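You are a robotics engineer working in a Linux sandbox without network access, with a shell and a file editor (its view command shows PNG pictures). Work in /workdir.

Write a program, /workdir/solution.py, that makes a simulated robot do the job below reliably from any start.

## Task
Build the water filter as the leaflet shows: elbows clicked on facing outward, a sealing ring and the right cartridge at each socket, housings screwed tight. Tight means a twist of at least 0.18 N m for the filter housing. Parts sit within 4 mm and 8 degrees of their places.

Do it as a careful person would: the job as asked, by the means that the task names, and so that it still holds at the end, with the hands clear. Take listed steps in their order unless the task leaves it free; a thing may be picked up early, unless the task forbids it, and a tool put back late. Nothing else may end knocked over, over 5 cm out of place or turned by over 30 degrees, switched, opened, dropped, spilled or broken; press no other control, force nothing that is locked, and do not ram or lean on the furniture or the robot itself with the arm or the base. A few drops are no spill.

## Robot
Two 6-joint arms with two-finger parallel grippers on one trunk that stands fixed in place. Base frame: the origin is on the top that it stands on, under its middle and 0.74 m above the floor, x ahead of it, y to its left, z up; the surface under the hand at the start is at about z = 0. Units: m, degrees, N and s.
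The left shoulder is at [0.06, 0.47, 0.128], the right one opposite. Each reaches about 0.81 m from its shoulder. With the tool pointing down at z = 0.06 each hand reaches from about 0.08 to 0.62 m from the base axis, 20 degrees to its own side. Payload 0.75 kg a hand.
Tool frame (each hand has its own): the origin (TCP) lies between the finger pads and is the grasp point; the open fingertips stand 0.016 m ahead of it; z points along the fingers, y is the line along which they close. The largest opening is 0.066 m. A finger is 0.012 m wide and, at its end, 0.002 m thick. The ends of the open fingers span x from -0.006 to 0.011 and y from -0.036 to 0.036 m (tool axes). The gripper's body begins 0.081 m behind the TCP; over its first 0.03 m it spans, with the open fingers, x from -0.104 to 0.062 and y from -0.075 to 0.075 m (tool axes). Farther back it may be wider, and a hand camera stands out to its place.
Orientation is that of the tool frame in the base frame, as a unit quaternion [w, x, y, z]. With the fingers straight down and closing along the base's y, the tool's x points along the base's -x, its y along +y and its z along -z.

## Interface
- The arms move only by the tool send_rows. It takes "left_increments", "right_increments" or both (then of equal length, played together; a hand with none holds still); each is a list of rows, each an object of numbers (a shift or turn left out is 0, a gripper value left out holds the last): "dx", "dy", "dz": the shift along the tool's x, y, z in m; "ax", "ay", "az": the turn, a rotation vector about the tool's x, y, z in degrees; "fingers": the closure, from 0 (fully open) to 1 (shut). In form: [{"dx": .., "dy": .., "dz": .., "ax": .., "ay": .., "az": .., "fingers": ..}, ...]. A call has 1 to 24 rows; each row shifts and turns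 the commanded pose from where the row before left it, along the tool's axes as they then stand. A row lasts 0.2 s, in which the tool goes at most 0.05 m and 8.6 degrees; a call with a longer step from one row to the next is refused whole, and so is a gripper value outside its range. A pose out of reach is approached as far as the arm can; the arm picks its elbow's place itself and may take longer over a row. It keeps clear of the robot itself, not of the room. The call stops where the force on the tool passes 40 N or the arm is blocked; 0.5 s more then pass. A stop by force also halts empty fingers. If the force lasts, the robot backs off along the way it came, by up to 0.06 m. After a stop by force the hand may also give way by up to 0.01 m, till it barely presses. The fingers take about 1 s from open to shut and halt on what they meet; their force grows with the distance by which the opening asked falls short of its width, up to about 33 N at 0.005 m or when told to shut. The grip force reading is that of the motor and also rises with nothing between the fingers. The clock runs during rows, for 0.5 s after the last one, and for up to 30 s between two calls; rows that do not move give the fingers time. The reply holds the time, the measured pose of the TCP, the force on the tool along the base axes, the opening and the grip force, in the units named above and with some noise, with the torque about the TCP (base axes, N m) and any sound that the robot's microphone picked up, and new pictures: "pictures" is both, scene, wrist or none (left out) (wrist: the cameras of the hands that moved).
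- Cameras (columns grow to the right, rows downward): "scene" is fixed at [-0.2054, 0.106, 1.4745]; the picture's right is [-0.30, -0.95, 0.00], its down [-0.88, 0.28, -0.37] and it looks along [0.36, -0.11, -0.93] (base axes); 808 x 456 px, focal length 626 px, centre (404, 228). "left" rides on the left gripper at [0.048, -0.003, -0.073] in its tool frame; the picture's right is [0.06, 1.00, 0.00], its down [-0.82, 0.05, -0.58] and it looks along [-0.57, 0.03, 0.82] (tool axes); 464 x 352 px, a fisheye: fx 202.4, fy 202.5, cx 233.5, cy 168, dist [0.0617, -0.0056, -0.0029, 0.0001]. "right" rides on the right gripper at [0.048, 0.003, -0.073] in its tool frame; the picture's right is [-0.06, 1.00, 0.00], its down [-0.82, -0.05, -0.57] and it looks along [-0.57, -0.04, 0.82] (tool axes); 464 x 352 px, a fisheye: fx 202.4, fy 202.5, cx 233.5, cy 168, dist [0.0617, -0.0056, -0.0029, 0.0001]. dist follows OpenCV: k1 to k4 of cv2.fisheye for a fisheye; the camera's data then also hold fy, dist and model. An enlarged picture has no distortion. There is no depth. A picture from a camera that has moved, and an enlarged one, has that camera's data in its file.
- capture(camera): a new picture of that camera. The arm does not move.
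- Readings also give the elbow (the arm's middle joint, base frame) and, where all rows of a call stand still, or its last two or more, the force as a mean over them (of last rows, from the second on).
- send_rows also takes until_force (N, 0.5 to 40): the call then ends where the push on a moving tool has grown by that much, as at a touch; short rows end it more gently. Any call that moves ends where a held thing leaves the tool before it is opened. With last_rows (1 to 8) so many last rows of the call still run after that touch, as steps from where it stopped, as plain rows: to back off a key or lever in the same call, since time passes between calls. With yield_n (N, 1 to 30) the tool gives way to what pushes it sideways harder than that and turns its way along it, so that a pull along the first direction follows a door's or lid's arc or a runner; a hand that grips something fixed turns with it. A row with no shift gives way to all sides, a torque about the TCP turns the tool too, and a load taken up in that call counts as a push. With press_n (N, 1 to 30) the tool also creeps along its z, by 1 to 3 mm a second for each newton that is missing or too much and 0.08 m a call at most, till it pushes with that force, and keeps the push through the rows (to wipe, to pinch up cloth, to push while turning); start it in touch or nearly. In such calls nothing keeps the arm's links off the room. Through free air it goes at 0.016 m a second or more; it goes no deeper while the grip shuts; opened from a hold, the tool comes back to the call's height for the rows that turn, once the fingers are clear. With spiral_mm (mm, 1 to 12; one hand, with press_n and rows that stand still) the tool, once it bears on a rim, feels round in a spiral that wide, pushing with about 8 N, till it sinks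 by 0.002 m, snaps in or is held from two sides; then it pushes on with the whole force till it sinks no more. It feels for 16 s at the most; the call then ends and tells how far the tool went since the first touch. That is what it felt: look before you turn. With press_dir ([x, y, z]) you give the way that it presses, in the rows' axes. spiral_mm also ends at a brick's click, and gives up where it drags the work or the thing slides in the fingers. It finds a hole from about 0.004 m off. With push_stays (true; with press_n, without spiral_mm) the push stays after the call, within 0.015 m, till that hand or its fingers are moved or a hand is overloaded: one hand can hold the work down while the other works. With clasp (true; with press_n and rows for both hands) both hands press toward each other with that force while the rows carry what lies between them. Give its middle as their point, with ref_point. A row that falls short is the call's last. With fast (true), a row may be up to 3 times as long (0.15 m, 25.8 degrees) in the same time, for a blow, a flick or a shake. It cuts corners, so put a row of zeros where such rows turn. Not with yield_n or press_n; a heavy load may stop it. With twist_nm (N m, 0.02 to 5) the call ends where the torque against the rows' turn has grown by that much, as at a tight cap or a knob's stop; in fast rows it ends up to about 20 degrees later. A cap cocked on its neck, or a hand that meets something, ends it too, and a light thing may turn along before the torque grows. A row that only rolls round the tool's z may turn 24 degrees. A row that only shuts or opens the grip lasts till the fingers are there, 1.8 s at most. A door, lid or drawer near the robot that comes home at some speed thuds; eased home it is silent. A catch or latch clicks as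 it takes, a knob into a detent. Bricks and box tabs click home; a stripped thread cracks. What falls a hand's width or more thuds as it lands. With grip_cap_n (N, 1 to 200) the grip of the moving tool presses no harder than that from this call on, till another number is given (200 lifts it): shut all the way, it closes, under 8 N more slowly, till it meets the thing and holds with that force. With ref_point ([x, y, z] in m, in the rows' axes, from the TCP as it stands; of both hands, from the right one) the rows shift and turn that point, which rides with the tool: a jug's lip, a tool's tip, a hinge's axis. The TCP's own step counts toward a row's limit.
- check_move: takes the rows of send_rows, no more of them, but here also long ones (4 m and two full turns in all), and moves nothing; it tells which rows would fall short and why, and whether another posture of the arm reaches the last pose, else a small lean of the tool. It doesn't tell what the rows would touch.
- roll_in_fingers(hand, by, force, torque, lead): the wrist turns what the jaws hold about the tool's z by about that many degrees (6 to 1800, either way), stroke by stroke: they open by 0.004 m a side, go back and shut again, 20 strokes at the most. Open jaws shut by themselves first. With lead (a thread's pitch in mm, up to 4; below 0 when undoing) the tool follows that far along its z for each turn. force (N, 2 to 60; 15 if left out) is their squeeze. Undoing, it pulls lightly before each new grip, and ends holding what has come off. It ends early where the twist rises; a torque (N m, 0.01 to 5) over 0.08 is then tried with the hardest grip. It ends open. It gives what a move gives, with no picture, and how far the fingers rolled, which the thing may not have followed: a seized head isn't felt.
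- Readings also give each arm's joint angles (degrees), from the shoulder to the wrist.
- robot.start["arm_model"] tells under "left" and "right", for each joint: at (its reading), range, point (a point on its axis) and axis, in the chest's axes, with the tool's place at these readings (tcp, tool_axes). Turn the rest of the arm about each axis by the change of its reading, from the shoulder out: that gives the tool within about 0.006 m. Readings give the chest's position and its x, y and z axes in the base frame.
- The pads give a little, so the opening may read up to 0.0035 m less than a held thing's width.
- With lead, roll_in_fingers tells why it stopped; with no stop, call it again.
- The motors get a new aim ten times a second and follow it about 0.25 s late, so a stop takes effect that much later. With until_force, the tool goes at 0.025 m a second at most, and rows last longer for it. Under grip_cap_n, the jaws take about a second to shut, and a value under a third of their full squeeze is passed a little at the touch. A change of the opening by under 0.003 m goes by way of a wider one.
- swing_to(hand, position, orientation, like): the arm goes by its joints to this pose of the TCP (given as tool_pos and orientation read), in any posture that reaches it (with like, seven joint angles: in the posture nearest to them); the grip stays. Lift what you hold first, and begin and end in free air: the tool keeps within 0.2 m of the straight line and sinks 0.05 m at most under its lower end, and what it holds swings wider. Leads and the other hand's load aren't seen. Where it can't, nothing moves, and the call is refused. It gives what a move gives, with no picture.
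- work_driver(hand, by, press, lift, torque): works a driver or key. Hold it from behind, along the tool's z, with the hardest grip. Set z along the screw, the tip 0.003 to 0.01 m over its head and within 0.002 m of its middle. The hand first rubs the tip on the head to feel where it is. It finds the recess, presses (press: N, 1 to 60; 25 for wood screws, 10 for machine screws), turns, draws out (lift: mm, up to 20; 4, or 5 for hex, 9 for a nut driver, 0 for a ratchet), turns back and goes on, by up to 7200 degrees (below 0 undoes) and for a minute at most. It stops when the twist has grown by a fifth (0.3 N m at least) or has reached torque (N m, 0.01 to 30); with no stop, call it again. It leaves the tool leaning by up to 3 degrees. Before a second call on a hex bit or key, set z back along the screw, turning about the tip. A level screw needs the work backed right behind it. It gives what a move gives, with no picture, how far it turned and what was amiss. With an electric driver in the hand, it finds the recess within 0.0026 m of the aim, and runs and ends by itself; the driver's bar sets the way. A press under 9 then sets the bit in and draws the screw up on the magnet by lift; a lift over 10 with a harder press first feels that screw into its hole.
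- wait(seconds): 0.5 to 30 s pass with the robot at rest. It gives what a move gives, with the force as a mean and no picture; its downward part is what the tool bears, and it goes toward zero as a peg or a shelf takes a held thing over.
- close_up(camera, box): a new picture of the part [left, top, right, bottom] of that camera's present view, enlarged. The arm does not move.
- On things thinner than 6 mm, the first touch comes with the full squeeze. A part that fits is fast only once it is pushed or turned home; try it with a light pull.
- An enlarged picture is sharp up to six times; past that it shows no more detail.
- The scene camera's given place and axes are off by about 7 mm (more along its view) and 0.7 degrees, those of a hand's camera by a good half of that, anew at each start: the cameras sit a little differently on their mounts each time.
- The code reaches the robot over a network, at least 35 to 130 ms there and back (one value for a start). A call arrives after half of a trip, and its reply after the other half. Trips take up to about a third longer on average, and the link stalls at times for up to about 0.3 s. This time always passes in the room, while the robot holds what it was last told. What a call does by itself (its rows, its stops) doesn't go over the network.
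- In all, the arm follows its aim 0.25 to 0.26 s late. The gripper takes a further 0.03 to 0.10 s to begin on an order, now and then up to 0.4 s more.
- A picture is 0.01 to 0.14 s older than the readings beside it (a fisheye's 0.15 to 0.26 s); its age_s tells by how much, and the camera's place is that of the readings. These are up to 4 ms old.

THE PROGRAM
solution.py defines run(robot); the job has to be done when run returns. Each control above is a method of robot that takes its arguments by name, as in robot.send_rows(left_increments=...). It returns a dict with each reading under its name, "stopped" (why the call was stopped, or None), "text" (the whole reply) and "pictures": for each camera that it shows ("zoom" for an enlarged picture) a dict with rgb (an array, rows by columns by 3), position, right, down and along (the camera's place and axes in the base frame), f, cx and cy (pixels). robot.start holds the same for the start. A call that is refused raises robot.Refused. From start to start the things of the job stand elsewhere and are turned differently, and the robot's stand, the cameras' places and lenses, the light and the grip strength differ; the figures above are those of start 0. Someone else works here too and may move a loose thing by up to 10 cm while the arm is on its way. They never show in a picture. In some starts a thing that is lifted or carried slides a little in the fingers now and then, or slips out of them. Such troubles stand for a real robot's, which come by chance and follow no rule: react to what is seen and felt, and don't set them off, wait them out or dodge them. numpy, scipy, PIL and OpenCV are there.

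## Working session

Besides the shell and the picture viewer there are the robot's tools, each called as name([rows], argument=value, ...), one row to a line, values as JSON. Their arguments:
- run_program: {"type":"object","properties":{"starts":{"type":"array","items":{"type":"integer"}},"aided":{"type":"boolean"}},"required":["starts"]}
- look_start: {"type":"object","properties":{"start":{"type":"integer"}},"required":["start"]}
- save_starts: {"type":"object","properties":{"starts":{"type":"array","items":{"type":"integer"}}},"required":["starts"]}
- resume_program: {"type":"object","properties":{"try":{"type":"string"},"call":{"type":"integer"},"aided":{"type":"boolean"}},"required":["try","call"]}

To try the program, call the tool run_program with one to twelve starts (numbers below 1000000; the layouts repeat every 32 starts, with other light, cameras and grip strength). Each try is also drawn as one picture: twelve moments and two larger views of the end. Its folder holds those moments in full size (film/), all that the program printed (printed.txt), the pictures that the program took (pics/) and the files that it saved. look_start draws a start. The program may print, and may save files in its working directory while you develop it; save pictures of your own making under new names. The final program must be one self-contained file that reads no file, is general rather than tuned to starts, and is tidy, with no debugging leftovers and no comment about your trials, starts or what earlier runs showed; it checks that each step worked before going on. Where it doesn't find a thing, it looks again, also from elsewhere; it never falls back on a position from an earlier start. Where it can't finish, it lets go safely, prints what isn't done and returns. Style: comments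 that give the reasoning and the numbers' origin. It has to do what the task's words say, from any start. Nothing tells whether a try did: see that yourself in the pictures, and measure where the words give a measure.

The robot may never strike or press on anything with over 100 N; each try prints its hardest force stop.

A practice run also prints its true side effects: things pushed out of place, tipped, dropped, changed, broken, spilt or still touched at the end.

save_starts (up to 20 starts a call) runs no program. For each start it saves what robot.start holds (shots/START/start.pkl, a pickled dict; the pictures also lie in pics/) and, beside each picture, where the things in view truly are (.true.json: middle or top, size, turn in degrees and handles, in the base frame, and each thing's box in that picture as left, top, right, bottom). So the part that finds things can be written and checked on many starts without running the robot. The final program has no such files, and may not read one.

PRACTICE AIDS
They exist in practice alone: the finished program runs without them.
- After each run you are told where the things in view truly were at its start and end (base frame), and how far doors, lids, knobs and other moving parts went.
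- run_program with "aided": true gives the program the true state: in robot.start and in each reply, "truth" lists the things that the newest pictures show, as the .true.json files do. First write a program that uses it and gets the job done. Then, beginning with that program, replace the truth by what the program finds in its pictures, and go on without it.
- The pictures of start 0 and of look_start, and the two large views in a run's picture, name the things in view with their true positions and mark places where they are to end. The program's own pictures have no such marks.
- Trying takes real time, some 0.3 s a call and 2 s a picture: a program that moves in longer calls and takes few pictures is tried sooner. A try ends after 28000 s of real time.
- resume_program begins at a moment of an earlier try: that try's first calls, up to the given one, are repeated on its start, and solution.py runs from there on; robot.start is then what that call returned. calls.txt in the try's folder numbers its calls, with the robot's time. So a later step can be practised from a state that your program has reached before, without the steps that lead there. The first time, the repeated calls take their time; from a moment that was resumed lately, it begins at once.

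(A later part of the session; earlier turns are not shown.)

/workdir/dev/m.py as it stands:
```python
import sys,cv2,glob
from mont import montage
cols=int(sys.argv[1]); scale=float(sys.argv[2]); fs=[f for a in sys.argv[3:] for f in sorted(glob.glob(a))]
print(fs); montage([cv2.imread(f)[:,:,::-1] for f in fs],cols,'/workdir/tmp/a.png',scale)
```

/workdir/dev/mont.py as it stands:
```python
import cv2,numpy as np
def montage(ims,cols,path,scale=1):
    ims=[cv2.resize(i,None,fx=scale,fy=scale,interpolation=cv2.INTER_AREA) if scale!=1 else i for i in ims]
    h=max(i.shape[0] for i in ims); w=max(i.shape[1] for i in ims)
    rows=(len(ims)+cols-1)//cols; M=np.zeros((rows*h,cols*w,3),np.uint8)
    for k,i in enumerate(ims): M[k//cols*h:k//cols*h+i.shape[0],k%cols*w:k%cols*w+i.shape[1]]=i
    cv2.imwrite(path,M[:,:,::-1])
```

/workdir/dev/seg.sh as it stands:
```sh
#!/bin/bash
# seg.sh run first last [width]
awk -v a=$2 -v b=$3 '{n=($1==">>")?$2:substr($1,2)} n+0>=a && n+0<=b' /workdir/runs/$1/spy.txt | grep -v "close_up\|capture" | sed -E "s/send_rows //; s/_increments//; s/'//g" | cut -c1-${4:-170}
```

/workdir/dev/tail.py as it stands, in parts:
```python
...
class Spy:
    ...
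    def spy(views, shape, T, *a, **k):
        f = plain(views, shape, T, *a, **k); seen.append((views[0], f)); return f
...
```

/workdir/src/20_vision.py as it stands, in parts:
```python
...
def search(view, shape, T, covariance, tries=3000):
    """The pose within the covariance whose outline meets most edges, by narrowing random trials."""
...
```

```bash
cd /workdir/dev; ./seg.sh 042_start65 861 925 200
```

```text
>> 861 orientation 0.83 3
>> 861 inspect filter housing [0.1 0.  0.1]mm [-0.1 -0.   0.1]deg tilt 90 mid [ 447.8 -160.4   26.6]
>> 861 PLAN filter housing [ 447.8 -160.4   26.6] tilt 90 cost 4.9 right lean 10 grip 80 [ -3.9   0.  113.7]  2s
#862 t=1436.9 {right: 17} [0.4447, -0.0965, 0.127] F[-5.6, -5.4, -0.9] M[0.01, 0.0, -0.01] w=0.0662 
>> 863 board right None
>> 863 around fil 0.49/0.3 [-2.5 -0.6 -0. ]
#864 t=1438.3 {right: 2, grip_cap_n: 200} [0.4448, -0.0964, 0.127] F[-4.9, -4.4, -2.1] M[0.01, -0.04, -0.03] w=0.0662 
#865 t=1439.9 {right: 5} [0.4467, -0.1092, 0.0881] F[5.6, 5.0, -0.3] M[-0.08, 0.06, -0.01] w=0.0662 
>> 866 see True sup 0.90 n77 [-2.4  0.3 -5.5]mm [1.2 0.1 0.3]deg
#867 t=1441.9 {right: 6} [0.4422, -0.1128, 0.0587] F[6.6, 5.3, -0.2] M[-0.06, 0.09, 0.0] w=0.0662 
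#868 t=1442.9 {right: 2} [0.441, -0.1116, 0.0561] F[0.9, 0.8, 1.3] M[-0.11, 0.07, -0.01] w=0.0662 
>> 869 see True sup 0.80 n55 [ 1.  -0.4  0.3]mm [-0.1 -0.   0.1]deg
#870 t=1444.8 {right: 6} [0.443, -0.1166, 0.0344] F[-0.1, 0.6, 1.4] M[-0.07, 0.1, 0.0] w=0.0662 
#871 t=1445.8 {right: 2} [0.4432, -0.1177, 0.03] F[0.0, -0.3, 1.0] M[-0.06, 0.07, 0.01] w=0.0662 
#872 t=1447.5 {right: 2, grip_cap_n: 200} [0.4431, -0.1177, 0.0298] F[-0.9, -0.6, 4.3] M[-0.03, -0.05, -0.02] w=0.053 
#873 t=1449.5 {right: 7} [0.443, -0.1182, 0.068] F[1.8, 1.0, -3.3] M[0.08, -0.11, -0.01] w=0.053 
>> 874 held True sup 0.93 n42 tool-in-part [ 0.2 -0.1 -0.1] [ 0.1 -1.5 -0.5] w 0.053 
#875 t=1454.0 {right: 15} [0.2423, -0.2392, 0.1621] F[1.7, 2.0, -0.1] M[0.01, 0.08, 0.09] w=0.053 
>> 876 base sup 0.97 n145 [-0.8  0.8  1.2]mm [0.2 0.  0.1]deg local [-0.5  1.5  1.2]mm [0.2 0.  0.1]deg
>> 877 held True sup 0.91 n40 tool-in-part [-0.7  0.1  0. ] [-0.   2.8  0. ] w 0.053 
#878 t=1458.2 {right: 15} [0.1575, -0.117, 0.2665] F[1.0, 3.1, -0.4] M[-0.09, -0.07, -0.08] w=0.053 
>> 879 held True sup 0.93 n41 tool-in-part [-0.5 -0.   0.2] [-0.   1.   0.1] w 0.053 
#880 t=1459.9 {right: 5} [0.1568, -0.1166, 0.2547] F[0.6, -0.5, 0.4] M[-0.1, -0.03, -0.06] w=0.053 
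#881 t=1461.5 {right: 5} [0.1574, -0.1162, 0.2426] F[-0.6, 0.6, 0.5] M[0.0, 0.01, -0.07] w=0.053 
#882 t=1463.1 {right: 5} [0.1593, -0.117, 0.2302] F[0.0, -0.1, 1.2] M[-0.1, 0.0, -0.08] w=0.053 
#883 t=1464.7 {right: 5} [0.1609, -0.1174, 0.2182] F[-0.1, -0.6, -0.4] M[0.1, -0.07, 0.11] w=0.053 
#884 t=1466.5 {right: 5} [0.1601, -0.1166, 0.2054] F[0.6, 0.7, 1.3] M[-0.13, -0.02, -0.06] w=0.053 
#885 t=1468.0 {right: 5} [0.1619, -0.1172, 0.1924] F[-0.3, 0.6, 0.3] M[-0.14, -0.04, -0.01] w=0.053 
#886 t=1469.6 {right: 5} [0.1619, -0.1179, 0.1804] F[-0.4, 1.2, 1.0] M[-0.11, -0.05, -0.05] w=0.053 
#887 t=1471.0 {right: 4} [0.1621, -0.1171, 0.1738] F[0.9, -0.5, 0.4] M[-0.02, -0.06, 0.01] w=0.053 
>> 887 lower 13 (8) [ 0.1  0.9 13. ]mm [ 0.1 -0.3 -0.3]deg F [ 0.9 -0.5  0.4]
>> 888 held True sup 0.95 n42 tool-in-part [ 0.4 -0.  -0.2] [ 0.  -0.6 -0. ] w 0.053 foot [ 0.2  0.1 13.4]mm [-0.5 -0.4 -0.3]deg
#889 t=1472.2 {right: 3} [0.1637, -0.1184, 0.1702] F[-0.4, 0.2, 3.9] M[-0.09, 0.0, 0.0] w=0.053 
#890 t=1473.2 {right: 2} [0.1636, -0.1184, 0.1702] F[0.5, -0.5, 6.0] M[0.17, 0.03, -0.1] w=0.053 
#891 t=1474.2 {right: 2} [0.1638, -0.1182, 0.1702] F[0.7, -1.2, 7.3] M[0.16, 0.01, 0.1] w=0.053 
#892 t=1475.4 {right: 2} [0.1619, -0.1192, 0.1705] F[-0.3, 0.4, 0.8] M[-0.03, 0.04, 0.03] w=0.053 
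#893 t=1476.3 {right: 2} [0.1627, -0.1189, 0.1703] F[-2.2, -2.2, 2.6] M[-0.2, 0.07, -0.02] w=0.053 
#894 t=1477.3 {right: 2} [0.1633, -0.1174, 0.1702] F[-1.5, -0.8, 2.3] M[-0.14, -0.03, -0.04] w=0.053 
#895 t=1478.5 {right: 3} [0.1622, -0.1179, 0.1684] F[0.3, 2.7, 0.8] M[0.26, 0.07, 0.0] w=0.053 
#896 t=1479.7 {right: 3} [0.1631, -0.1186, 0.1657] F[-0.8, 0.8, 4.1] M[-0.14, 0.01, -0.02] w=0.053 
#897 t=1480.8 {right: 3} [0.1633, -0.1184, 0.1653] F[-0.3, 0.5, 5.5] M[-0.22, 0.09, -0.02] w=0.053 
#898 t=1482.0 {right: 3} [0.1627, -0.1179, 0.165] F[-1.8, 0.5, 8.5] M[-0.23, 0.09, -0.04] w=0.053 
>> 898 lower 1 (4) [-0.6  2.7  5.3]mm [ 0.9 -0.2  0.1]deg F [-1.8  0.5  8.5]
>> 899 held True sup 0.95 n42 tool-in-part [-0.1  0.   0. ] [-0.   1.3  0.1] w 0.053 foot [-0.7  5.3  5.3]mm [ 2.3 -0.1  0.1]deg
#900 t=1498.8 {right: 4, press_n: 8, spiral_mm: 3} [0.1622, -0.1164, 0.1627] F[-2.8, -7.6, 6.9] M[0.22, 0.07, 0.12] w=0.053 the right tool went since the first touch: [-0.0004, 0.0018, -0.0015]
>> 901 held True sup 0.96 n43 tool-in-part [ 0.8 -0.1 -0.7] [ 0.1 -1.6 -0.3] w 0.053 foot [-1.8  4.8  4.2]mm [ 0.5 -0.  -2.3]deg
#902 t=1500.5 {right: 5} [0.1618, -0.1201, 0.1656] F[-1.0, 0.4, -4.2] M[-0.02, 0.1, -0.02] w=0.053 
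#903 t=1502.1 {right: 5} [0.167, -0.1193, 0.1745] F[1.4, 1.5, -1.5] M[-0.13, -0.04, -0.01] w=0.053 
#904 t=1503.5 {right: 4} [0.1624, -0.1193, 0.1725] F[-0.1, 0.1, -0.5] M[0.0, -0.01, -0.03] w=0.053 
>> 904 lower 13 (3) [-1.  -0.1 12.7]mm [0.  0.1 0.1]deg F [-0.1  0.1 -0.5]
>> 905 held True sup 0.96 n43 tool-in-part [ 0.1  0.1 -0.2] [-0.   1.4  0. ] w 0.053 foot [-1.1  2.9 12.9]mm [1.4 0.3 0.1]deg
#906 t=1504.7 {right: 3} [0.1634, -0.1187, 0.1704] F[-2.0, -1.4, 1.6] M[0.06, 0.11, 0.07] w=0.053 
#907 t=1505.7 {right: 2} [0.163, -0.1185, 0.1674] F[-2.2, -1.1, 0.5] M[0.15, 0.25, 0.04] w=0.053 
#908 t=1506.7 {right: 2} [0.1646, -0.1201, 0.168] F[-0.1, 2.1, -2.1] M[0.0, 0.27, 0.02] w=0.053 
#909 t=1507.7 {right: 2} [0.1637, -0.1189, 0.1678] F[-3.8, -3.8, 3.5] M[-0.33, 0.34, 0.0] w=0.053 
#910 t=1508.6 {right: 2} [0.163, -0.119, 0.1686] F[-2.4, 1.0, -2.7] M[0.16, 0.4, 0.14] w=0.053 
#911 t=1509.6 {right: 2} [0.1633, -0.1189, 0.169] F[-5.2, -1.6, 3.0] M[-0.17, 0.47, 0.03] w=0.053 
#912 t=1510.8 {right: 3} [0.1657, -0.1186, 0.1675] F[-2.5, -0.5, 4.4] M[-0.04, 0.66, 0.13] w=0.053 
#913 t=1512.2 {right: 4} [0.1615, -0.1194, 0.1639] F[-4.3, -3.8, 6.8] M[0.22, 0.5, 0.12] w=0.0531 
#914 t=1513.5 {right: 4} [0.162, -0.1194, 0.1637] F[-7.5, -9.3, 10.5] M[-0.32, 0.4, -0.07] w=0.0531 
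>> 914 lower 1 (3) [-2.7  1.2  4.2]mm [ 0.7 -0.2  0.8]deg F [-7.5 -9.3 10.5]
>> 915 held True sup 0.96 n44 tool-in-part [-0.2 -0.2  0.7] [ 0.  -0.3 -0.1] w 0.0531 foot [-3.  -0.2  4.2]mm [ 0.3 -0.1  0.8]deg
#916 t=1520.4 {right: 4, press_n: 8, spiral_mm: 3} [0.1628, -0.1267, 0.1645] F[0.3, 7.3, 8.5] M[0.01, 0.39, 0.13] w=0.0531 the right tool went since the first touch: [0.0006, -0.0067, 0.0012]
>> 917 held True sup 1.00 n46 tool-in-part [ 0.2  0.1 -0.2] [ 0.1  0.8 -0.6] w 0.0531 foot [-2.7 -2.2  6.1]mm [ 2.5  0.1 -1.1]deg
#918 t=1522.0 {right: 5} [0.1604, -0.1203, 0.164] F[1.0, 8.3, -1.7] M[0.31, 0.37, -0.03] w=0.0531 
#919 t=1523.6 {right: 5} [0.1601, -0.1214, 0.1672] F[-0.8, -1.2, -2.9] M[-0.35, 0.16, -0.01] w=0.0531 
#920 t=1525.0 {right: 4} [0.163, -0.1185, 0.1743] F[-0.2, -1.0, -2.7] M[0.0, -0.04, 0.07] w=0.0531 
#921 t=1526.3 {right: 4} [0.1648, -0.1183, 0.1711] F[-0.3, 1.2, 1.0] M[-0.03, 0.0, 0.03] w=0.0531 
>> 921 lower 13 (4) [ 1.6  0.9 11.4]mm [ 0.2  0.4 -0.7]deg F [-0.3  1.2  1. ]
>> 922 held True sup 0.93 n41 tool-in-part [-0.4  0.3  0.3] [-0.   1.1 -0.1] w 0.0531 foot [ 1.6  2.8 11.2]mm [ 1.3  0.5 -0.7]deg
#923 t=1527.6 {right: 3} [0.163, -0.1158, 0.1697] F[0.7, -1.0, 1.4] M[-0.04, 0.02, 0.03] w=0.0531 
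#924 t=1528.8 {right: 3} [0.1633, -0.1159, 0.1695] F[1.2, -0.1, 5.5] M[-0.24, 0.04, -0.04] w=0.0531 
#925 t=1529.9 {right: 3} [0.163, -0.116, 0.1696] F[1.5, 1.3, 7.4] M[0.06, 0.09, -0.02] w=0.0531 
>> 925 lower 1 (2) [0.2 1.7 9.6]mm [ 0.6 -0.1  0.1]deg F [1.5 1.3 7.4]
```

```bash
cd /workdir/dev; ./seg.sh 042_start65 926 1012 200 | grep -v "^#9[3-8].*{right: [0-9]*} "; ./seg.sh 042_start65 136 172 200
```

```text
>> 926 held True sup 0.96 n43 tool-in-part [ 0.1 -0.  -0.1] [-0.  -0.8  0.1] w 0.0531 foot [0.5 0.3 9.6]mm [-0.2 -0.3  0.1]deg
#927 t=1535.6 {right: 4, press_n: 8, spiral_mm: 3} [0.162, -0.1158, 0.1654] F[0.4, -1.5, -0.9] M[-0.17, 0.02, 0.13] w=0.0531 the right tool went since the first touch: [-0.001, -0.0002, -0.0044] | sto
>> 928 held True sup 0.80 n37 tool-in-part [ 0.5 -0.2 -0.3] [ 0.1 -1.7 -0.1] w 0.0531 foot [-2.4 -3.7  5.6]mm [-2.3  0.5  0.7]deg
#929 t=1537.4 {right: 5} [0.1626, -0.1186, 0.1699] F[1.4, 2.3, -0.8] M[-0.11, -0.04, -0.05] w=0.0531 
>> 930 lower 13 (2) [ 0.5 -0.6 12.3]mm [-0.3  0.1 -0.1]deg F [ 2.1  1.  -2.4]
>> 931 held True sup 0.96 n44 tool-in-part [ 0.2 -0.  -0.1] [ 0.  -1.  -0.1] w 0.0531 foot [ 0.4 -2.4 12.4]mm [-1.3  0.2 -0.1]deg
>> 940 lower 1 (3) [-1.2  2.   9.5]mm [0.4 0.  0.1]deg F [-0.1  1.6  7.4]
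>> 941 held True sup 0.98 n45 tool-in-part [ 0.7 -0.2 -0.3] [ 0.1 -2.1 -0.1] w 0.0531 foot [-1.2 -1.7 10. ]mm [-1.7 -0.1  0.1]deg
#942 t=1555.0 {right: 4, press_n: 8, spiral_mm: 3} [0.1621, -0.12, 0.1627] F[-1.4, -1.2, 0.4] M[-0.25, -0.02, -0.09] w=0.0531 the right tool went since the first touch: [0.0001, -0.0034, -0.0056] | st
>> 943 held True sup 0.98 n44 tool-in-part [-0.2 -0.1  1.3] [-0.1  2.1  0.3] w 0.0531 foot [-0.8 -2.9  4.7]mm [0.  0.  0.5]deg
>> 948 lower 13 (5) [-1.3 -0.6 12.5]mm [-0.   1.9 -0.9]deg F [  3.1   0.9 -20.1]
>> 949 held True sup 0.96 n43 tool-in-part [-0.2  0.1 -0.1] [ 0.  -0.3 -0.2] w 0.0531 foot [-1.6 -1.2 12.3]mm [-0.4  2.  -0.9]deg
>> 959 lower 1 (4) [-2.8  2.1  4.8]mm [ 0.7 -0.2  0.8]deg F [ -3.9 -10.1   6.2]
>> 960 held True sup 0.98 n44 tool-in-part [-0.3 -0.   0.2] [ 0.1 -0.8 -0.3] w 0.0532 foot [-3.1  0.2  4.5]mm [-0.1 -0.   0.8]deg
#961 t=1591.4 {right: 4, press_n: 8, spiral_mm: 3} [0.1598, -0.1225, 0.1611] F[2.6, 7.4, 9.9] M[-0.14, 0.04, -0.17] w=0.0532 the right tool went since the first touch: [-0.0002, -0.0025, -0.0003]
>> 962 held True sup 0.91 n42 tool-in-part [ 0.4  0.1 -0.2] [-0.  -0.7  0.4] w 0.0532 foot [-4.   0.5  5.1]mm [ 1.1  0.4 -4.6]deg
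>> 965 lower 13 (3) [ 0.4  0.5 13.4]mm [-0.  -0.   0.1]deg F [-0.6 -0.7 -4.5]
>> 966 held True sup 0.96 n44 tool-in-part [ 0.1 -0.1 -0.2] [-0.1  0.8  0.3] w 0.0532 foot [ 0.7  2.4 13.6]mm [ 0.8 -0.3  0.1]deg
>> 974 lower 1 (2) [-0.7  1.4 10.3]mm [0.6 0.4 0.1]deg F [ 0.5  0.3 11.2]
>> 975 held True sup 0.93 n42 tool-in-part [-0.1  0.1 -0.1] [-0.   0.1  0.2] w 0.0532 foot [-0.3  1.6 10.3]mm [0.7 0.2 0.1]deg
#976 t=1622.0 {right: 4, press_n: 8, spiral_mm: 3} [0.1595, -0.1203, 0.1606] F[2.9, 5.1, 10.6] M[-0.07, 0.26, -0.1] w=0.0531 the right tool went since the first touch: [-0.0046, 0.0011, -0.0073]
>> 977 held True sup 0.91 n43 tool-in-part [ 0.9 -0.1  1.8] [-0.  -0.2  0. ] w 0.0531 foot [-3.6  1.   4.8]mm [ 0.6 -0.3 -1.9]deg
>> 982 lower 13 (5) [-3.3 -0.9 11.4]mm [-0.4  1.6 -0.5]deg F [ -1.8  -0.1 -15.7]
>> 983 held True sup 0.89 n41 tool-in-part [-0.2 -0.1 -0. ] [ 0.   0.8 -0.2] w 0.0531 foot [-3.9  0.6 11.2]mm [ 0.4  1.9 -0.5]deg
#990 t=1638.5 {right: 4} [0.1642, -0.1183, 0.1619] F[-6.2, 0.8, -2.7] M[-0.01, 0.17, -0.05] w=0.0532 
#991 t=1639.8 {right: 4} [0.1642, -0.1183, 0.1618] F[-5.6, -3.9, 1.7] M[0.22, -0.04, 0.17] w=0.0532 
#992 t=1641.2 {right: 4} [0.1643, -0.1183, 0.1618] F[-7.7, -1.2, 2.0] M[0.24, -0.09, -0.01] w=0.0532 
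#993 t=1642.6 {right: 4} [0.1644, -0.1184, 0.1616] F[-8.0, 0.5, 6.3] M[-0.11, -0.31, 0.07] w=0.0532 
>> 993 lower 1 (7) [1.2 2.3 4.7]mm [ 0.6 -1.1  0.2]deg F [-8.   0.5  6.3]
>> 994 held True sup 0.87 n39 tool-in-part [-0.5  0.1 -0.1] [ 0.2  0.2 -0.9] w 0.0532 foot [-0.5  2.5  4.2]mm [ 0.7 -0.1  0.2]deg
#995 t=1659.6 {right: 4, press_n: 8, spiral_mm: 3} [0.1647, -0.1209, 0.1593] F[1.2, -4.5, 10.6] M[0.19, -0.24, -0.09] w=0.0532 the right tool went since the first touch: [-0.0002, -0.0007, -0.0009]
>> 996 held True sup 0.84 n37 tool-in-part [ 1.  -0.1 -0.3] [-0.2 -1.6  1.3] w 0.0532 foot [-1.9  2.5  4.7]mm [ 0.7  0.2 -5.9]deg
>> 996 TROUBLE the filter housing does not go onto its place
>> 996 RECOVER
#997 t=1661.2 {left: 2, grip_cap_n: 200} [0.2586, 0.4082, 0.2926] F[-1.4, 0.2, -0.5] M[-0.02, -0.01, 0.0] w=0.0661 
#998 t=1662.1 {left: 2, grip_cap_n: 200} [0.2586, 0.4082, 0.2926] F[-0.6, 0.0, -0.8] M[-0.06, -0.02, 0.0] w=0.0661 
#999 t=1665.5 {right: 14} [0.1531, -0.1161, 0.2263] F[2.0, 2.6, -22.5] M[-0.3, 0.99, -0.08] w=0.0537 
#1000 t=1671.9 {right: 24} [0.1988, -0.0615, 0.3552] F[-2.2, -4.7, -24.8] M[0.01, 0.19, 0.06] w=0.053 
#1001 t=1677.2 {right: 24} [0.2037, 0.062, 0.1561] F[1.0, -10.0, 32.1] M[-0.67, 0.81, 0.05] w=0.0556 
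#1002 t=1678.0 {right: 1} [0.2037, 0.062, 0.156] F[1.9, -9.0, 32.5] M[-0.66, 0.8, 0.1] w=0.0556 
>> 1002 TROUBLE the right arm fell short by 0.087 m (None)
>> 1002 TROUBLE (soft) lay down
#1003 t=1679.3 {right: 5} [0.2075, 0.0573, 0.1545] F[1.6, 1.0, -2.5] M[-0.78, 0.89, 0.12] w=0.0567 stops so far: 1, the hardest at 54 N | stopped in row 4 (right hand): the force on the tool passed it
>> 1003 TROUBLE the right arm fell short by 0.044 m (stopped in row 4 (right hand): the force on the tool passed its limit at 54 N (the readings are from after the stop); the commanded pose is now the
#1004 t=1681.0 {right: 7} [0.1991, 0.0924, 0.1563] F[6.2, 9.6, 8.7] M[-1.63, 1.96, 0.53] w=0.0562 stops so far: 2, the hardest at 54 N | stopped in row 6 (right hand): the force on the tool passed its
>> 1004 TROUBLE the right arm fell short by 0.098 m (stopped in row 6 (right hand): the force on the tool passed its limit at 46 N (the readings are from after the stop); the commanded pose is now the
>> 1004 TROUBLE the right arm cannot reach there
>> 1004 TROUBLE the right arm cannot reach there
>> 1004 TROUBLE the right arm cannot reach there
>> 1004 TROUBLE the right arm cannot reach there
#1005 t=1682.2 {right: 19, until_force: 6} [0.2082, 0.0863, 0.1551] F[1.6, -3.1, -3.5] M[-0.67, 1.03, 0.24] w=0.0566 stops so far: 2, the hardest at 54 N | stopped in row 3 (right hand): the force on 
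#1006 t=1683.4 {right: 2, grip_cap_n: 200} [0.2115, 0.0873, 0.1581] F[0.7, -0.9, -1.7] M[0.07, 0.0, 0.01] w=0.0654 stops so far: 2, the hardest at 54 N
#1007 t=1685.0 {right: 5} [0.2025, 0.0836, 0.1724] F[0.4, 0.1, -2.0] M[0.1, -0.06, -0.02] w=0.066 stops so far: 2, the hardest at 54 N
#1008 t=1687.0 {right: 7} [0.2059, 0.071, 0.2091] F[0.0, 1.2, -2.2] M[0.14, -0.08, -0.01] w=0.066 stops so far: 2, the hardest at 54 N
#1009 t=1688.0 {right: 2, grip_cap_n: 200} [0.2059, 0.071, 0.2096] F[0.1, 1.6, -2.2] M[0.09, -0.07, -0.02] w=0.066 stops so far: 2, the hardest at 54 N
#1010 t=1692.2 {right: 18} [0.2493, -0.4084, 0.2909] F[1.5, 0.5, 2.2] M[-0.03, -0.05, -0.03] w=0.066 stops so far: 2, the hardest at 54 N
#1011 t=1694.4 {left: 8} [0.2909, 0.3932, 0.3757] F[-2.2, 1.4, -3.3] M[-0.06, -0.09, -0.02] w=0.0661 stops so far: 2, the hardest at 54 N
#136 t=252.3 {left: 3} [0.3263, -0.004, 0.0839] F[-2.1, 3.8, -0.6] M[-0.07, -0.04, 0.04] w=0.0326 
#137 t=253.2 {left: 2} [0.3265, -0.0047, 0.0823] F[-3.1, 4.1, 0.0] M[-0.1, -0.04, 0.07] w=0.0326 
#138 t=254.4 {left: 3} [0.327, -0.0061, 0.0801] F[0.3, 1.0, 0.8] M[0.03, 0.06, -0.03] w=0.0326 
#139 t=255.6 {left: 3} [0.3266, -0.0061, 0.0777] F[0.9, -1.0, 2.2] M[0.05, 0.08, 0.01] w=0.0326 
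#140 t=256.8 {left: 3} [0.3263, -0.0061, 0.0773] F[1.4, -2.4, 3.0] M[-0.05, 0.0, 0.03] w=0.0326 
#141 t=257.9 {left: 3} [0.3259, -0.0053, 0.0772] F[0.0, -3.5, 3.7] M[-0.26, -0.14, 0.08] w=0.0326 
#142 t=259.1 {left: 3} [0.3263, -0.0052, 0.0764] F[-0.7, -2.0, 5.1] M[-0.06, 0.1, -0.01] w=0.0326 
>> 142 lower 9 (5) [-0.7 -0.6 10.4]mm [-0.1 -0.  -0.4]deg F [-0.7 -2.   5.1]
>> 143 held True sup 0.92 n81 tool-in-part [0.3 0.2 0.5] [ 1.2 -0.6 -0.9] w 0.0326 foot [-1.1 -0.4 10.8]mm [-0.9  0.4 -1.8]deg
#144 t=261.7 {left: 10, press_n: 13} [0.3266, -0.0066, 0.0639] F[-3.2, 2.5, 13.9] M[-0.17, 0.53, -0.17] w=0.0326 heard: snap
#145 t=263.7 {left: 2, grip_cap_n: 200} [0.3261, -0.0064, 0.0641] F[-1.1, 0.5, -0.5] M[-0.05, -0.13, 0.01] w=0.0446 heard: pop
#146 t=265.3 {left: 5} [0.3273, 0.0093, 0.0708] F[2.9, -4.0, -1.4] M[-0.06, -0.09, 0.06] w=0.0446 
#147 t=267.4 {left: 7} [0.3194, 0.0222, 0.1101] F[2.9, -3.8, -0.7] M[-0.04, -0.05, 0.01] w=0.0446 
>> 148 base sup 0.99 n296 [-0.3 -0.6  0.7]mm [0.  0.2 0.1]deg local [-0.4 -0.5  0.7]mm [ 0.   0.2 -0. ]deg
>> 149 SPOUT blue elbow None sup 0.85 n124 x18
#150 t=276.9 {left: 23} [0.2604, 0.4048, 0.2982] F[2.4, 0.3, 1.0] M[-0.08, -0.09, -0.02] w=0.0446 
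#151 t=280.3 {right: 14} [0.2253, -0.0948, 0.158] F[-0.2, 0.2, 2.1] M[-0.1, -0.03, -0.08] w=0.0436 
>> 152 base sup 0.99 n125 [0.6 1.9 0.4]mm [ 0.1 -0.1  0.1]deg local [0.4 0.9 0.4]mm [ 0.1 -0.1  0.1]deg
>> 153 SPOUT blue elbow 2.6 sup 0.92 n130
#154 t=285.3 {right: 21} [0.397, -0.1233, 0.1846] F[0.1, 0.0, 1.6] M[-0.05, 0.07, 0.07] w=0.0436 
>> 155 base sup 0.98 n287 [ 0.4 -1.9  0. ]mm [-0.1  0.   0.1]deg local [-0.1 -0.8  0. ]mm [-0.1  0.   0.2]deg
>> 156 SPOUT blue elbow 1.8 sup 0.93 n153
>> 156 TROUBLE (soft) swivel 2.17831455215153
#157 t=286.9 {right: 2, grip_cap_n: 200} [0.397, -0.1233, 0.1842] F[-0.2, 0.4, 1.5] M[-0.07, 0.08, 0.09] w=0.0436 
#158 t=292.3 {right: 24} [0.3235, -0.0179, 0.1298] F[-1.3, -3.2, 0.6] M[-0.09, 0.07, 0.01] w=0.0436 
#159 t=293.4 {right: 2} [0.3258, -0.015, 0.1187] F[-0.8, -0.6, 0.1] M[-0.02, 0.05, 0.0] w=0.0436 
>> 160 see True sup 0.89 n144 [-0.6 -0.1 -1.7]mm [ 0.1  1.2 -0.8]deg
#161 t=295.7 {right: 6} [0.3251, -0.0171, 0.0883] F[0.8, 1.2, 1.3] M[-0.11, 0.03, 0.03] w=0.0436 
#162 t=296.8 {right: 2} [0.3256, -0.0166, 0.0867] F[3.4, 5.7, 0.6] M[-0.06, 0.03, 0.0] w=0.0436 
>> 163 see True sup 0.90 n120 [ 0.8 -0.2 -0.2]mm [-0.8 -0.1  0.1]deg
#164 t=298.9 {right: 6} [0.3268, -0.0163, 0.0652] F[0.3, 0.0, 1.5] M[-0.08, 0.08, 0.01] w=0.0436 
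#165 t=299.9 {right: 2} [0.3259, -0.0163, 0.0619] F[0.0, 0.6, 1.7] M[-0.08, 0.08, 0.01] w=0.0436 
#166 t=301.2 {right: 2, grip_cap_n: 200} [0.3265, -0.0157, 0.0614] F[-0.1, 1.7, 4.4] M[-0.06, 0.03, -0.03] w=0.0175 heard: snap
#167 t=302.4 {right: 3} [0.3262, -0.0163, 0.064] F[-0.1, 0.3, -1.6] M[0.08, -0.05, -0.05] w=0.0175 heard: pop
#168 t=304.0 {right: 5} [0.3264, -0.016, 0.0648] F[1.0, 3.2, -1.1] M[0.02, -0.01, -0.04] w=0.0175 
#169 t=306.6 {right: 10, press_n: 13} [0.3264, -0.016, 0.0612] F[-2.7, -6.3, 14.8] M[-0.35, 0.2, 0.03] w=0.0175 heard: snap
#170 t=307.9 {right: 2, grip_cap_n: 200} [0.3272, -0.0132, 0.0578] F[0.3, -0.1, 1.9] M[-0.11, 0.06, 0.03] w=0.0439 
#171 t=309.5 {right: 5} [0.3259, -0.0151, 0.0686] F[-1.5, -3.1, -1.1] M[0.11, -0.04, -0.02] w=0.0439 
#172 t=311.6 {right: 7} [0.3271, -0.0145, 0.1037] F[-0.3, -0.3, -2.0] M[0.07, -0.06, -0.01] w=0.0439 
```

```bash
cd /workdir/dev; cat > hs.py <<'EOF'
import glob,re,sys,numpy as np
rows=[]
for f in sorted(glob.glob('/workdir/runs/0[34]*_start*/spy.txt')):
    L=open(f).read().split('\n'); name=''; lean=None
    for i,l in enumerate(L):
        m=re.search(r'PLAN (\w+ \w+) .* grip (\d+)',l)
        if m: name,lean=m.group(1),int(m.group(2))
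        m=re.search(r'>> (\d+) lower (\d+) \((\d+)\) \[(.*?)\]mm .* F \[(.*?)\]',l)
        if m and name=='filter housing' and m.group(2)=='1' and 'lower' not in L[i+1]:
            h=re.search(r'n(\d+) .*foot \[(.*?)\]',L[i+2]) if 'held' in L[i+2] else None
            if h: 
                prev=' '.join(L[i-22:i]); rows.append((f.split('/')[3],int(m.group(1)),lean,float(h.group(2).split()[2]),float(m.group(5).split()[2]),int(h.group(1)),'base sup' in prev,'spiral' in L[i+3]))
rows=[r for r in rows if r[0]!='042_start65' or r[1]<900]
print(len(rows)); 
for lo,hi in ((0,15),(15,45),(45,70),(70,200)):
    z=[r[3] for r in rows if lo<=r[2]<hi]; print(lo,hi,len(z),np.round(np.sort(z),1) if len(z)<40 else np.percentile(z,[0,5,25,50,75,95,100]))
for r in rows:
    if r[7] or r[3]>2.4: print(r)
EOF
python3 hs.py; grep -h "spiral_mm" ../runs/04*/spy.txt ../runs/039*/spy.txt | sed -E 's/.*w=//' | cut -c1-260 | sort | uniq | tail -32
```

```text
117
0 15 66 [-0.8   -0.3    0.1    0.5    0.975  1.775  1.9  ]
15 45 29 [-1.7 -1.1 -1.  -0.7 -0.7 -0.5 -0.5 -0.4 -0.4 -0.2 -0.1 -0.   0.1  0.4
  0.7  0.7  0.9  0.9  1.1  1.1  1.2  1.4  1.5  1.6  1.6  1.6  1.7  1.7
  1.8]
45 70 13 [0.2 1.  1.2 1.4 1.4 1.5 1.6 1.7 1.8 1.8 2.7 2.9 3.3]
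70 200 9 [0.9 1.3 2.1 3.2 3.2 3.3 5.3 7.6 8. ]
('035_start40', 639, 80, 3.2, 7.0, 126, True, True)
('035_start40', 827, 80, 3.3, 7.0, 122, True, True)
('035_start40', 842, 80, 8.0, 7.2, 128, True, True)
('039_start48', 920, 60, 2.9, 9.4, 33, False, False)
('039_start49', 664, 80, 3.2, 8.8, 37, False, True)
('040_start76', 744, 60, 2.7, 6.4, 33, False, False)
('042_start107', 606, 80, 7.6, 8.3, 38, True, True)
('042_start64', 932, 60, 3.3, 7.7, 111, True, True)
('042_start65', 898, 80, 5.3, 8.5, 42, False, True)
0.0175 the right tool went since the first touch: [0.0021, -0.0012, -0.0142] | heard: snap | stopped in row 4 (right hand): it sank and bears again, or is held from two sides; the commanded pose is now the measured one
0.0177 the right tool went since the first touch: [-0.0037, 0.0021, -0.0137] | heard: snap | stopped in row 4 (right hand): it sank and bears again, or is held from two sides; the commanded pose is now the measured one
0.0177 the right tool went since the first touch: [0.0027, 0.0003, -0.0142] | heard: snap | stopped in row 4 (right hand): it sank and bears again, or is held from two sides; the commanded pose is now the measured one
0.0178 the right tool went since the first touch: [0.0006, 0.004, -0.0148] | heard: snap | stopped in row 4 (right hand): it sank and bears again, or is held from two sides; the commanded pose is now the measured one
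0.0179 the right tool went since the first touch: [0.0011, 0.0002, -0.0007] | heard: snap | stopped in row 4 (right hand): it sank and bears again, or is held from two sides; the commanded pose is now the measured one
0.018 the right tool went since the first touch: [-0.0004, 0.0009, -0.0005]
0.018 the right tool went since the first touch: [0.0005, 0.001, -0.0001]
0.018 the right tool went since the first touch: [0.002, -0.0016, -0.0002]
0.018 the right tool went since the first touch: [0.0027, 0.001, -0.0146] | heard: snap | stopped in row 4 (right hand): it sank and bears again, or is held from two sides; the commanded pose is now the measured one
0.0181 the right tool went since the first touch: [0.003, -0.002, -0.0161] | heard: snap | stopped in row 4 (right hand): it sank and bears again, or is held from two sides; the commanded pose is now the measured one
0.028 the right tool went since the first touch: [0.0004, -0.0011, -0.0054]
0.0288 the right tool went since the first touch: [-0.0059, 0.0048, -0.0015]
0.0295 the left tool went since the first touch: [-0.0051, -0.0035, -0.0225] | stopped in row 4 (left hand): it sank and bears again, or is held from two sides; the commanded pose is now the measured one
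0.0482 the right tool went since the first touch: [-0.0052, -0.0112, -0.0414] | stopped in row 4 (right hand): it sank and bears again, or is held from two sides; the commanded pose is now the measured one
0.0523 the right tool went since the first touch: [-0.0015, 0.0018, -0.0063] | stopped in row 4 (right hand): it sank and bears again, or is held from two sides; the commanded pose is now the measured one
0.053 the right tool went since the first touch: [-0.0004, 0.0018, -0.0015]
0.0531 the right tool went since the first touch: [-0.001, -0.0002, -0.0044] | stopped in row 4 (right hand): it sank and bears again, or is held from two sides; the commanded pose is now the measured one
0.0531 the right tool went since the first touch: [-0.0046, 0.0011, -0.0073]
0.0531 the right tool went since the first touch: [0.0001, -0.0034, -0.0056] | stopped in row 4 (right hand): it sank and bears again, or is held from two sides; the commanded pose is now the measured one
0.0531 the right tool went since the first touch: [0.0006, -0.0067, 0.0012]
0.0532 the right tool went since the first touch: [-0.0002, -0.0007, -0.0009]
0.0532 the right tool went since the first touch: [-0.0002, -0.0025, -0.0003]
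0.0532 the right tool went since the first touch: [-0.0006, 0.0017, -0.0008]
0.0535 the left tool went since the first touch: [-0.0001, -0.0005, -0.0012]
```

```bash
cd /workdir/dev; cat > fz2.py <<'EOF'
import glob,re,numpy as np
out=[]
for f in sorted(glob.glob('/workdir/runs/03[5-9]*_start*/spy.txt')+glob.glob('/workdir/runs/04*_start*/spy.txt')):
    for l in open(f):
        m=re.match(r'#(\d+) t=\S+ send_rows (\{.*?\}) \[(.*?)\] F\[(.*?)\] M\[.*?\] w=(\S+)',l)
        if m:
            F=[float(x) for x in m.group(4).split(',')]
            if F[2]<-6: out.append((F[2],f.split('/')[3],m.group(1),m.group(2)[:50],m.group(3),m.group(5)))
print(len(out))
for o in sorted(out)[:45]: print(*o)
EOF
python3 fz2.py; r=../runs/042_start65; python3 m.py 3 0.9 $r/o0877_held.jpg $r/o0888_held.jpg $r/o0899_held.jpg $r/o0866_see.jpg $r/o0876_base.jpg $r/o0996_held.jpg
```

```text
154
-24.8 042_start65 1000 {'right_increments': 24} 0.1988, -0.0615, 0.3552 0.053
-22.5 042_start65 999 {'right_increments': 14} 0.1531, -0.1161, 0.2263 0.0537
-20.1 042_start65 948 {'right_increments': 5} 0.1658, -0.1194, 0.1708 0.0531
-17.9 042_start65 947 {'right_increments': 4} 0.1652, -0.1199, 0.1683 0.0531
-16.9 042_start65 946 {'right_increments': 4} 0.1641, -0.1202, 0.1669 0.0531
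-16.1 040_start55 772 {'left_increments': 14, 'twist_nm': 0.15} 0.28, 0.0072, 0.1517 0.0531
-16.0 042_start65 981 {'right_increments': 4} 0.1614, -0.1181, 0.1655 0.0531
-15.7 042_start65 982 {'right_increments': 4} 0.1638, -0.1178, 0.1684 0.0531
-14.8 042_start65 945 {'right_increments': 5} 0.1619, -0.1199, 0.1636 0.0531
-14.4 042_start73 666 {'right_increments': 14, 'twist_nm': 0.15} 0.2605, -0.0264, 0.1475 0.0533
-13.1 040_start55 771 {'left_increments': 24, 'twist_nm': 0.15} 0.2786, 0.0039, 0.1519 0.0531
-12.8 039_start45 740 {'left_increments': 24, 'twist_nm': 0.15} 0.1486, -0.0452, 0.1531 0.0533
-12.8 039_start52 645 {'left_increments': 3} 0.3154, 0.0053, 0.1504 0.0532
-12.8 042_start99 554 {'right_increments': 14, 'twist_nm': 0.15} 0.3242, -0.0472, 0.1503 0.0534
-12.6 039_start45 585 {'right_increments': 14, 'twist_nm': 0.15} 0.2243, -0.0691, 0.1507 0.053
-12.6 039_start59 507 {'right_increments': 11, 'twist_nm': 0.15} 0.3264, -0.011, 0.1502 0.0532
-12.4 042_start65 950 {'right_increments': 4} 0.1626, -0.1174, 0.1705 0.0533
-12.2 042_start65 951 {'right_increments': 2} 0.1606, -0.1184, 0.1677 0.0533
-11.6 042_start99 815 {'left_increments': 14, 'twist_nm': 0.15} 0.1489, -0.0431, 0.1602 0.0549
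-11.5 042_start73 684 {'right_increments': 24, 'twist_nm': 0.15} 0.2592, -0.0277, 0.1475 0.0539
-11.2 040_start56 644 {'right_increments': 24, 'twist_nm': 0.15} 0.2349, -0.0141, 0.1557 0.0549
-11.2 042_start99 813 {'left_increments': 24, 'twist_nm': 0.15} 0.1491, -0.0434, 0.1612 0.0549
-11.1 038_start42 633 {'right_increments': 14, 'twist_nm': 0.15} 0.3361, -0.0539, 0.1477 0.053
-11.1 042_start79 924 {'right_increments': 3} 0.2343, -0.154, 0.0608 0.0322
-11.0 042_start65 984 {'right_increments': 4} 0.1636, -0.118, 0.168 0.0532
-10.9 038_start42 570 {'right_increments': 24, 'twist_nm': 0.15} 0.3343, -0.0548, 0.1553 0.0546
-10.6 042_start65 980 {'right_increments': 5} 0.1604, -0.1185, 0.1643 0.0531
-10.6 042_start82 673 {'right_increments': 14, 'twist_nm': 0.15} 0.2339, -0.0893, 0.1474 0.0531
-10.6 042_start99 814 {'left_increments': 24, 'twist_nm': 0.15} 0.149, -0.0432, 0.1606 0.0549
-10.4 038_start42 571 {'right_increments': 24, 'twist_nm': 0.15} 0.3347, -0.0551, 0.1545 0.0546
-10.4 042_start65 979 {'right_increments': 5} 0.1582, -0.1189, 0.1616 0.0531
-10.3 042_start65 985 {'right_increments': 3} 0.163, -0.1189, 0.1661 0.0532
-10.2 040_start35 709 {'right_increments': 24, 'twist_nm': 0.15} 0.3218, -0.0433, 0.1534 0.0541
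-10.1 039_start58 616 {'right_increments': 24, 'twist_nm': 0.15} 0.2733, -0.0351, 0.1512 0.0547
-10.0 038_start42 572 {'right_increments': 14, 'twist_nm': 0.15} 0.3345, -0.0554, 0.1544 0.0546
-10.0 039_start45 730 {'left_increments': 24, 'twist_nm': 0.15} 0.149, -0.045, 0.1571 0.0533
-9.9 039_start45 731 {'left_increments': 14, 'twist_nm': 0.15} 0.1492, -0.0451, 0.1568 0.0533
-9.9 042_start68 910 {'right_increments': 14, 'twist_nm': 0.15} 0.2288, -0.0074, 0.1541 0.0535
-9.9 042_start79 969 {'right_increments': 3} 0.4494, -0.0762, 0.0606 0.0323
-9.8 040_start63 543 {'right_increments': 24, 'twist_nm': 0.15} 0.3236, -0.0261, 0.1503 0.0535
-9.8 041_start75 136 {'right_increments': 3} 0.2394, -0.1327, 0.0649 0.0325
-9.7 039_start49 601 {'right_increments': 24, 'twist_nm': 0.15} 0.2717, -0.0913, 0.1479 0.054
-9.6 035_start34 586 {'right_increments': 24, 'twist_nm': 0.15} 0.3435, -0.0488, 0.1519 0.0549
-9.6 038_start41 497 {'left_increments': 14, 'twist_nm': 0.15} 0.313, 0.0292, 0.1532 0.0538
-9.6 039_start45 583 {'right_increments': 24, 'twist_nm': 0.15} 0.2262, -0.0692, 0.1521 0.053
['../runs/042_start65/o0877_held.jpg', '../runs/042_start65/o0888_held.jpg', '../runs/042_start65/o0899_held.jpg', '../runs/042_start65/o0866_see.jpg', '../runs/042_start65/o0876_base.jpg', '../runs/042_start65/o0996_held.jpg']
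```

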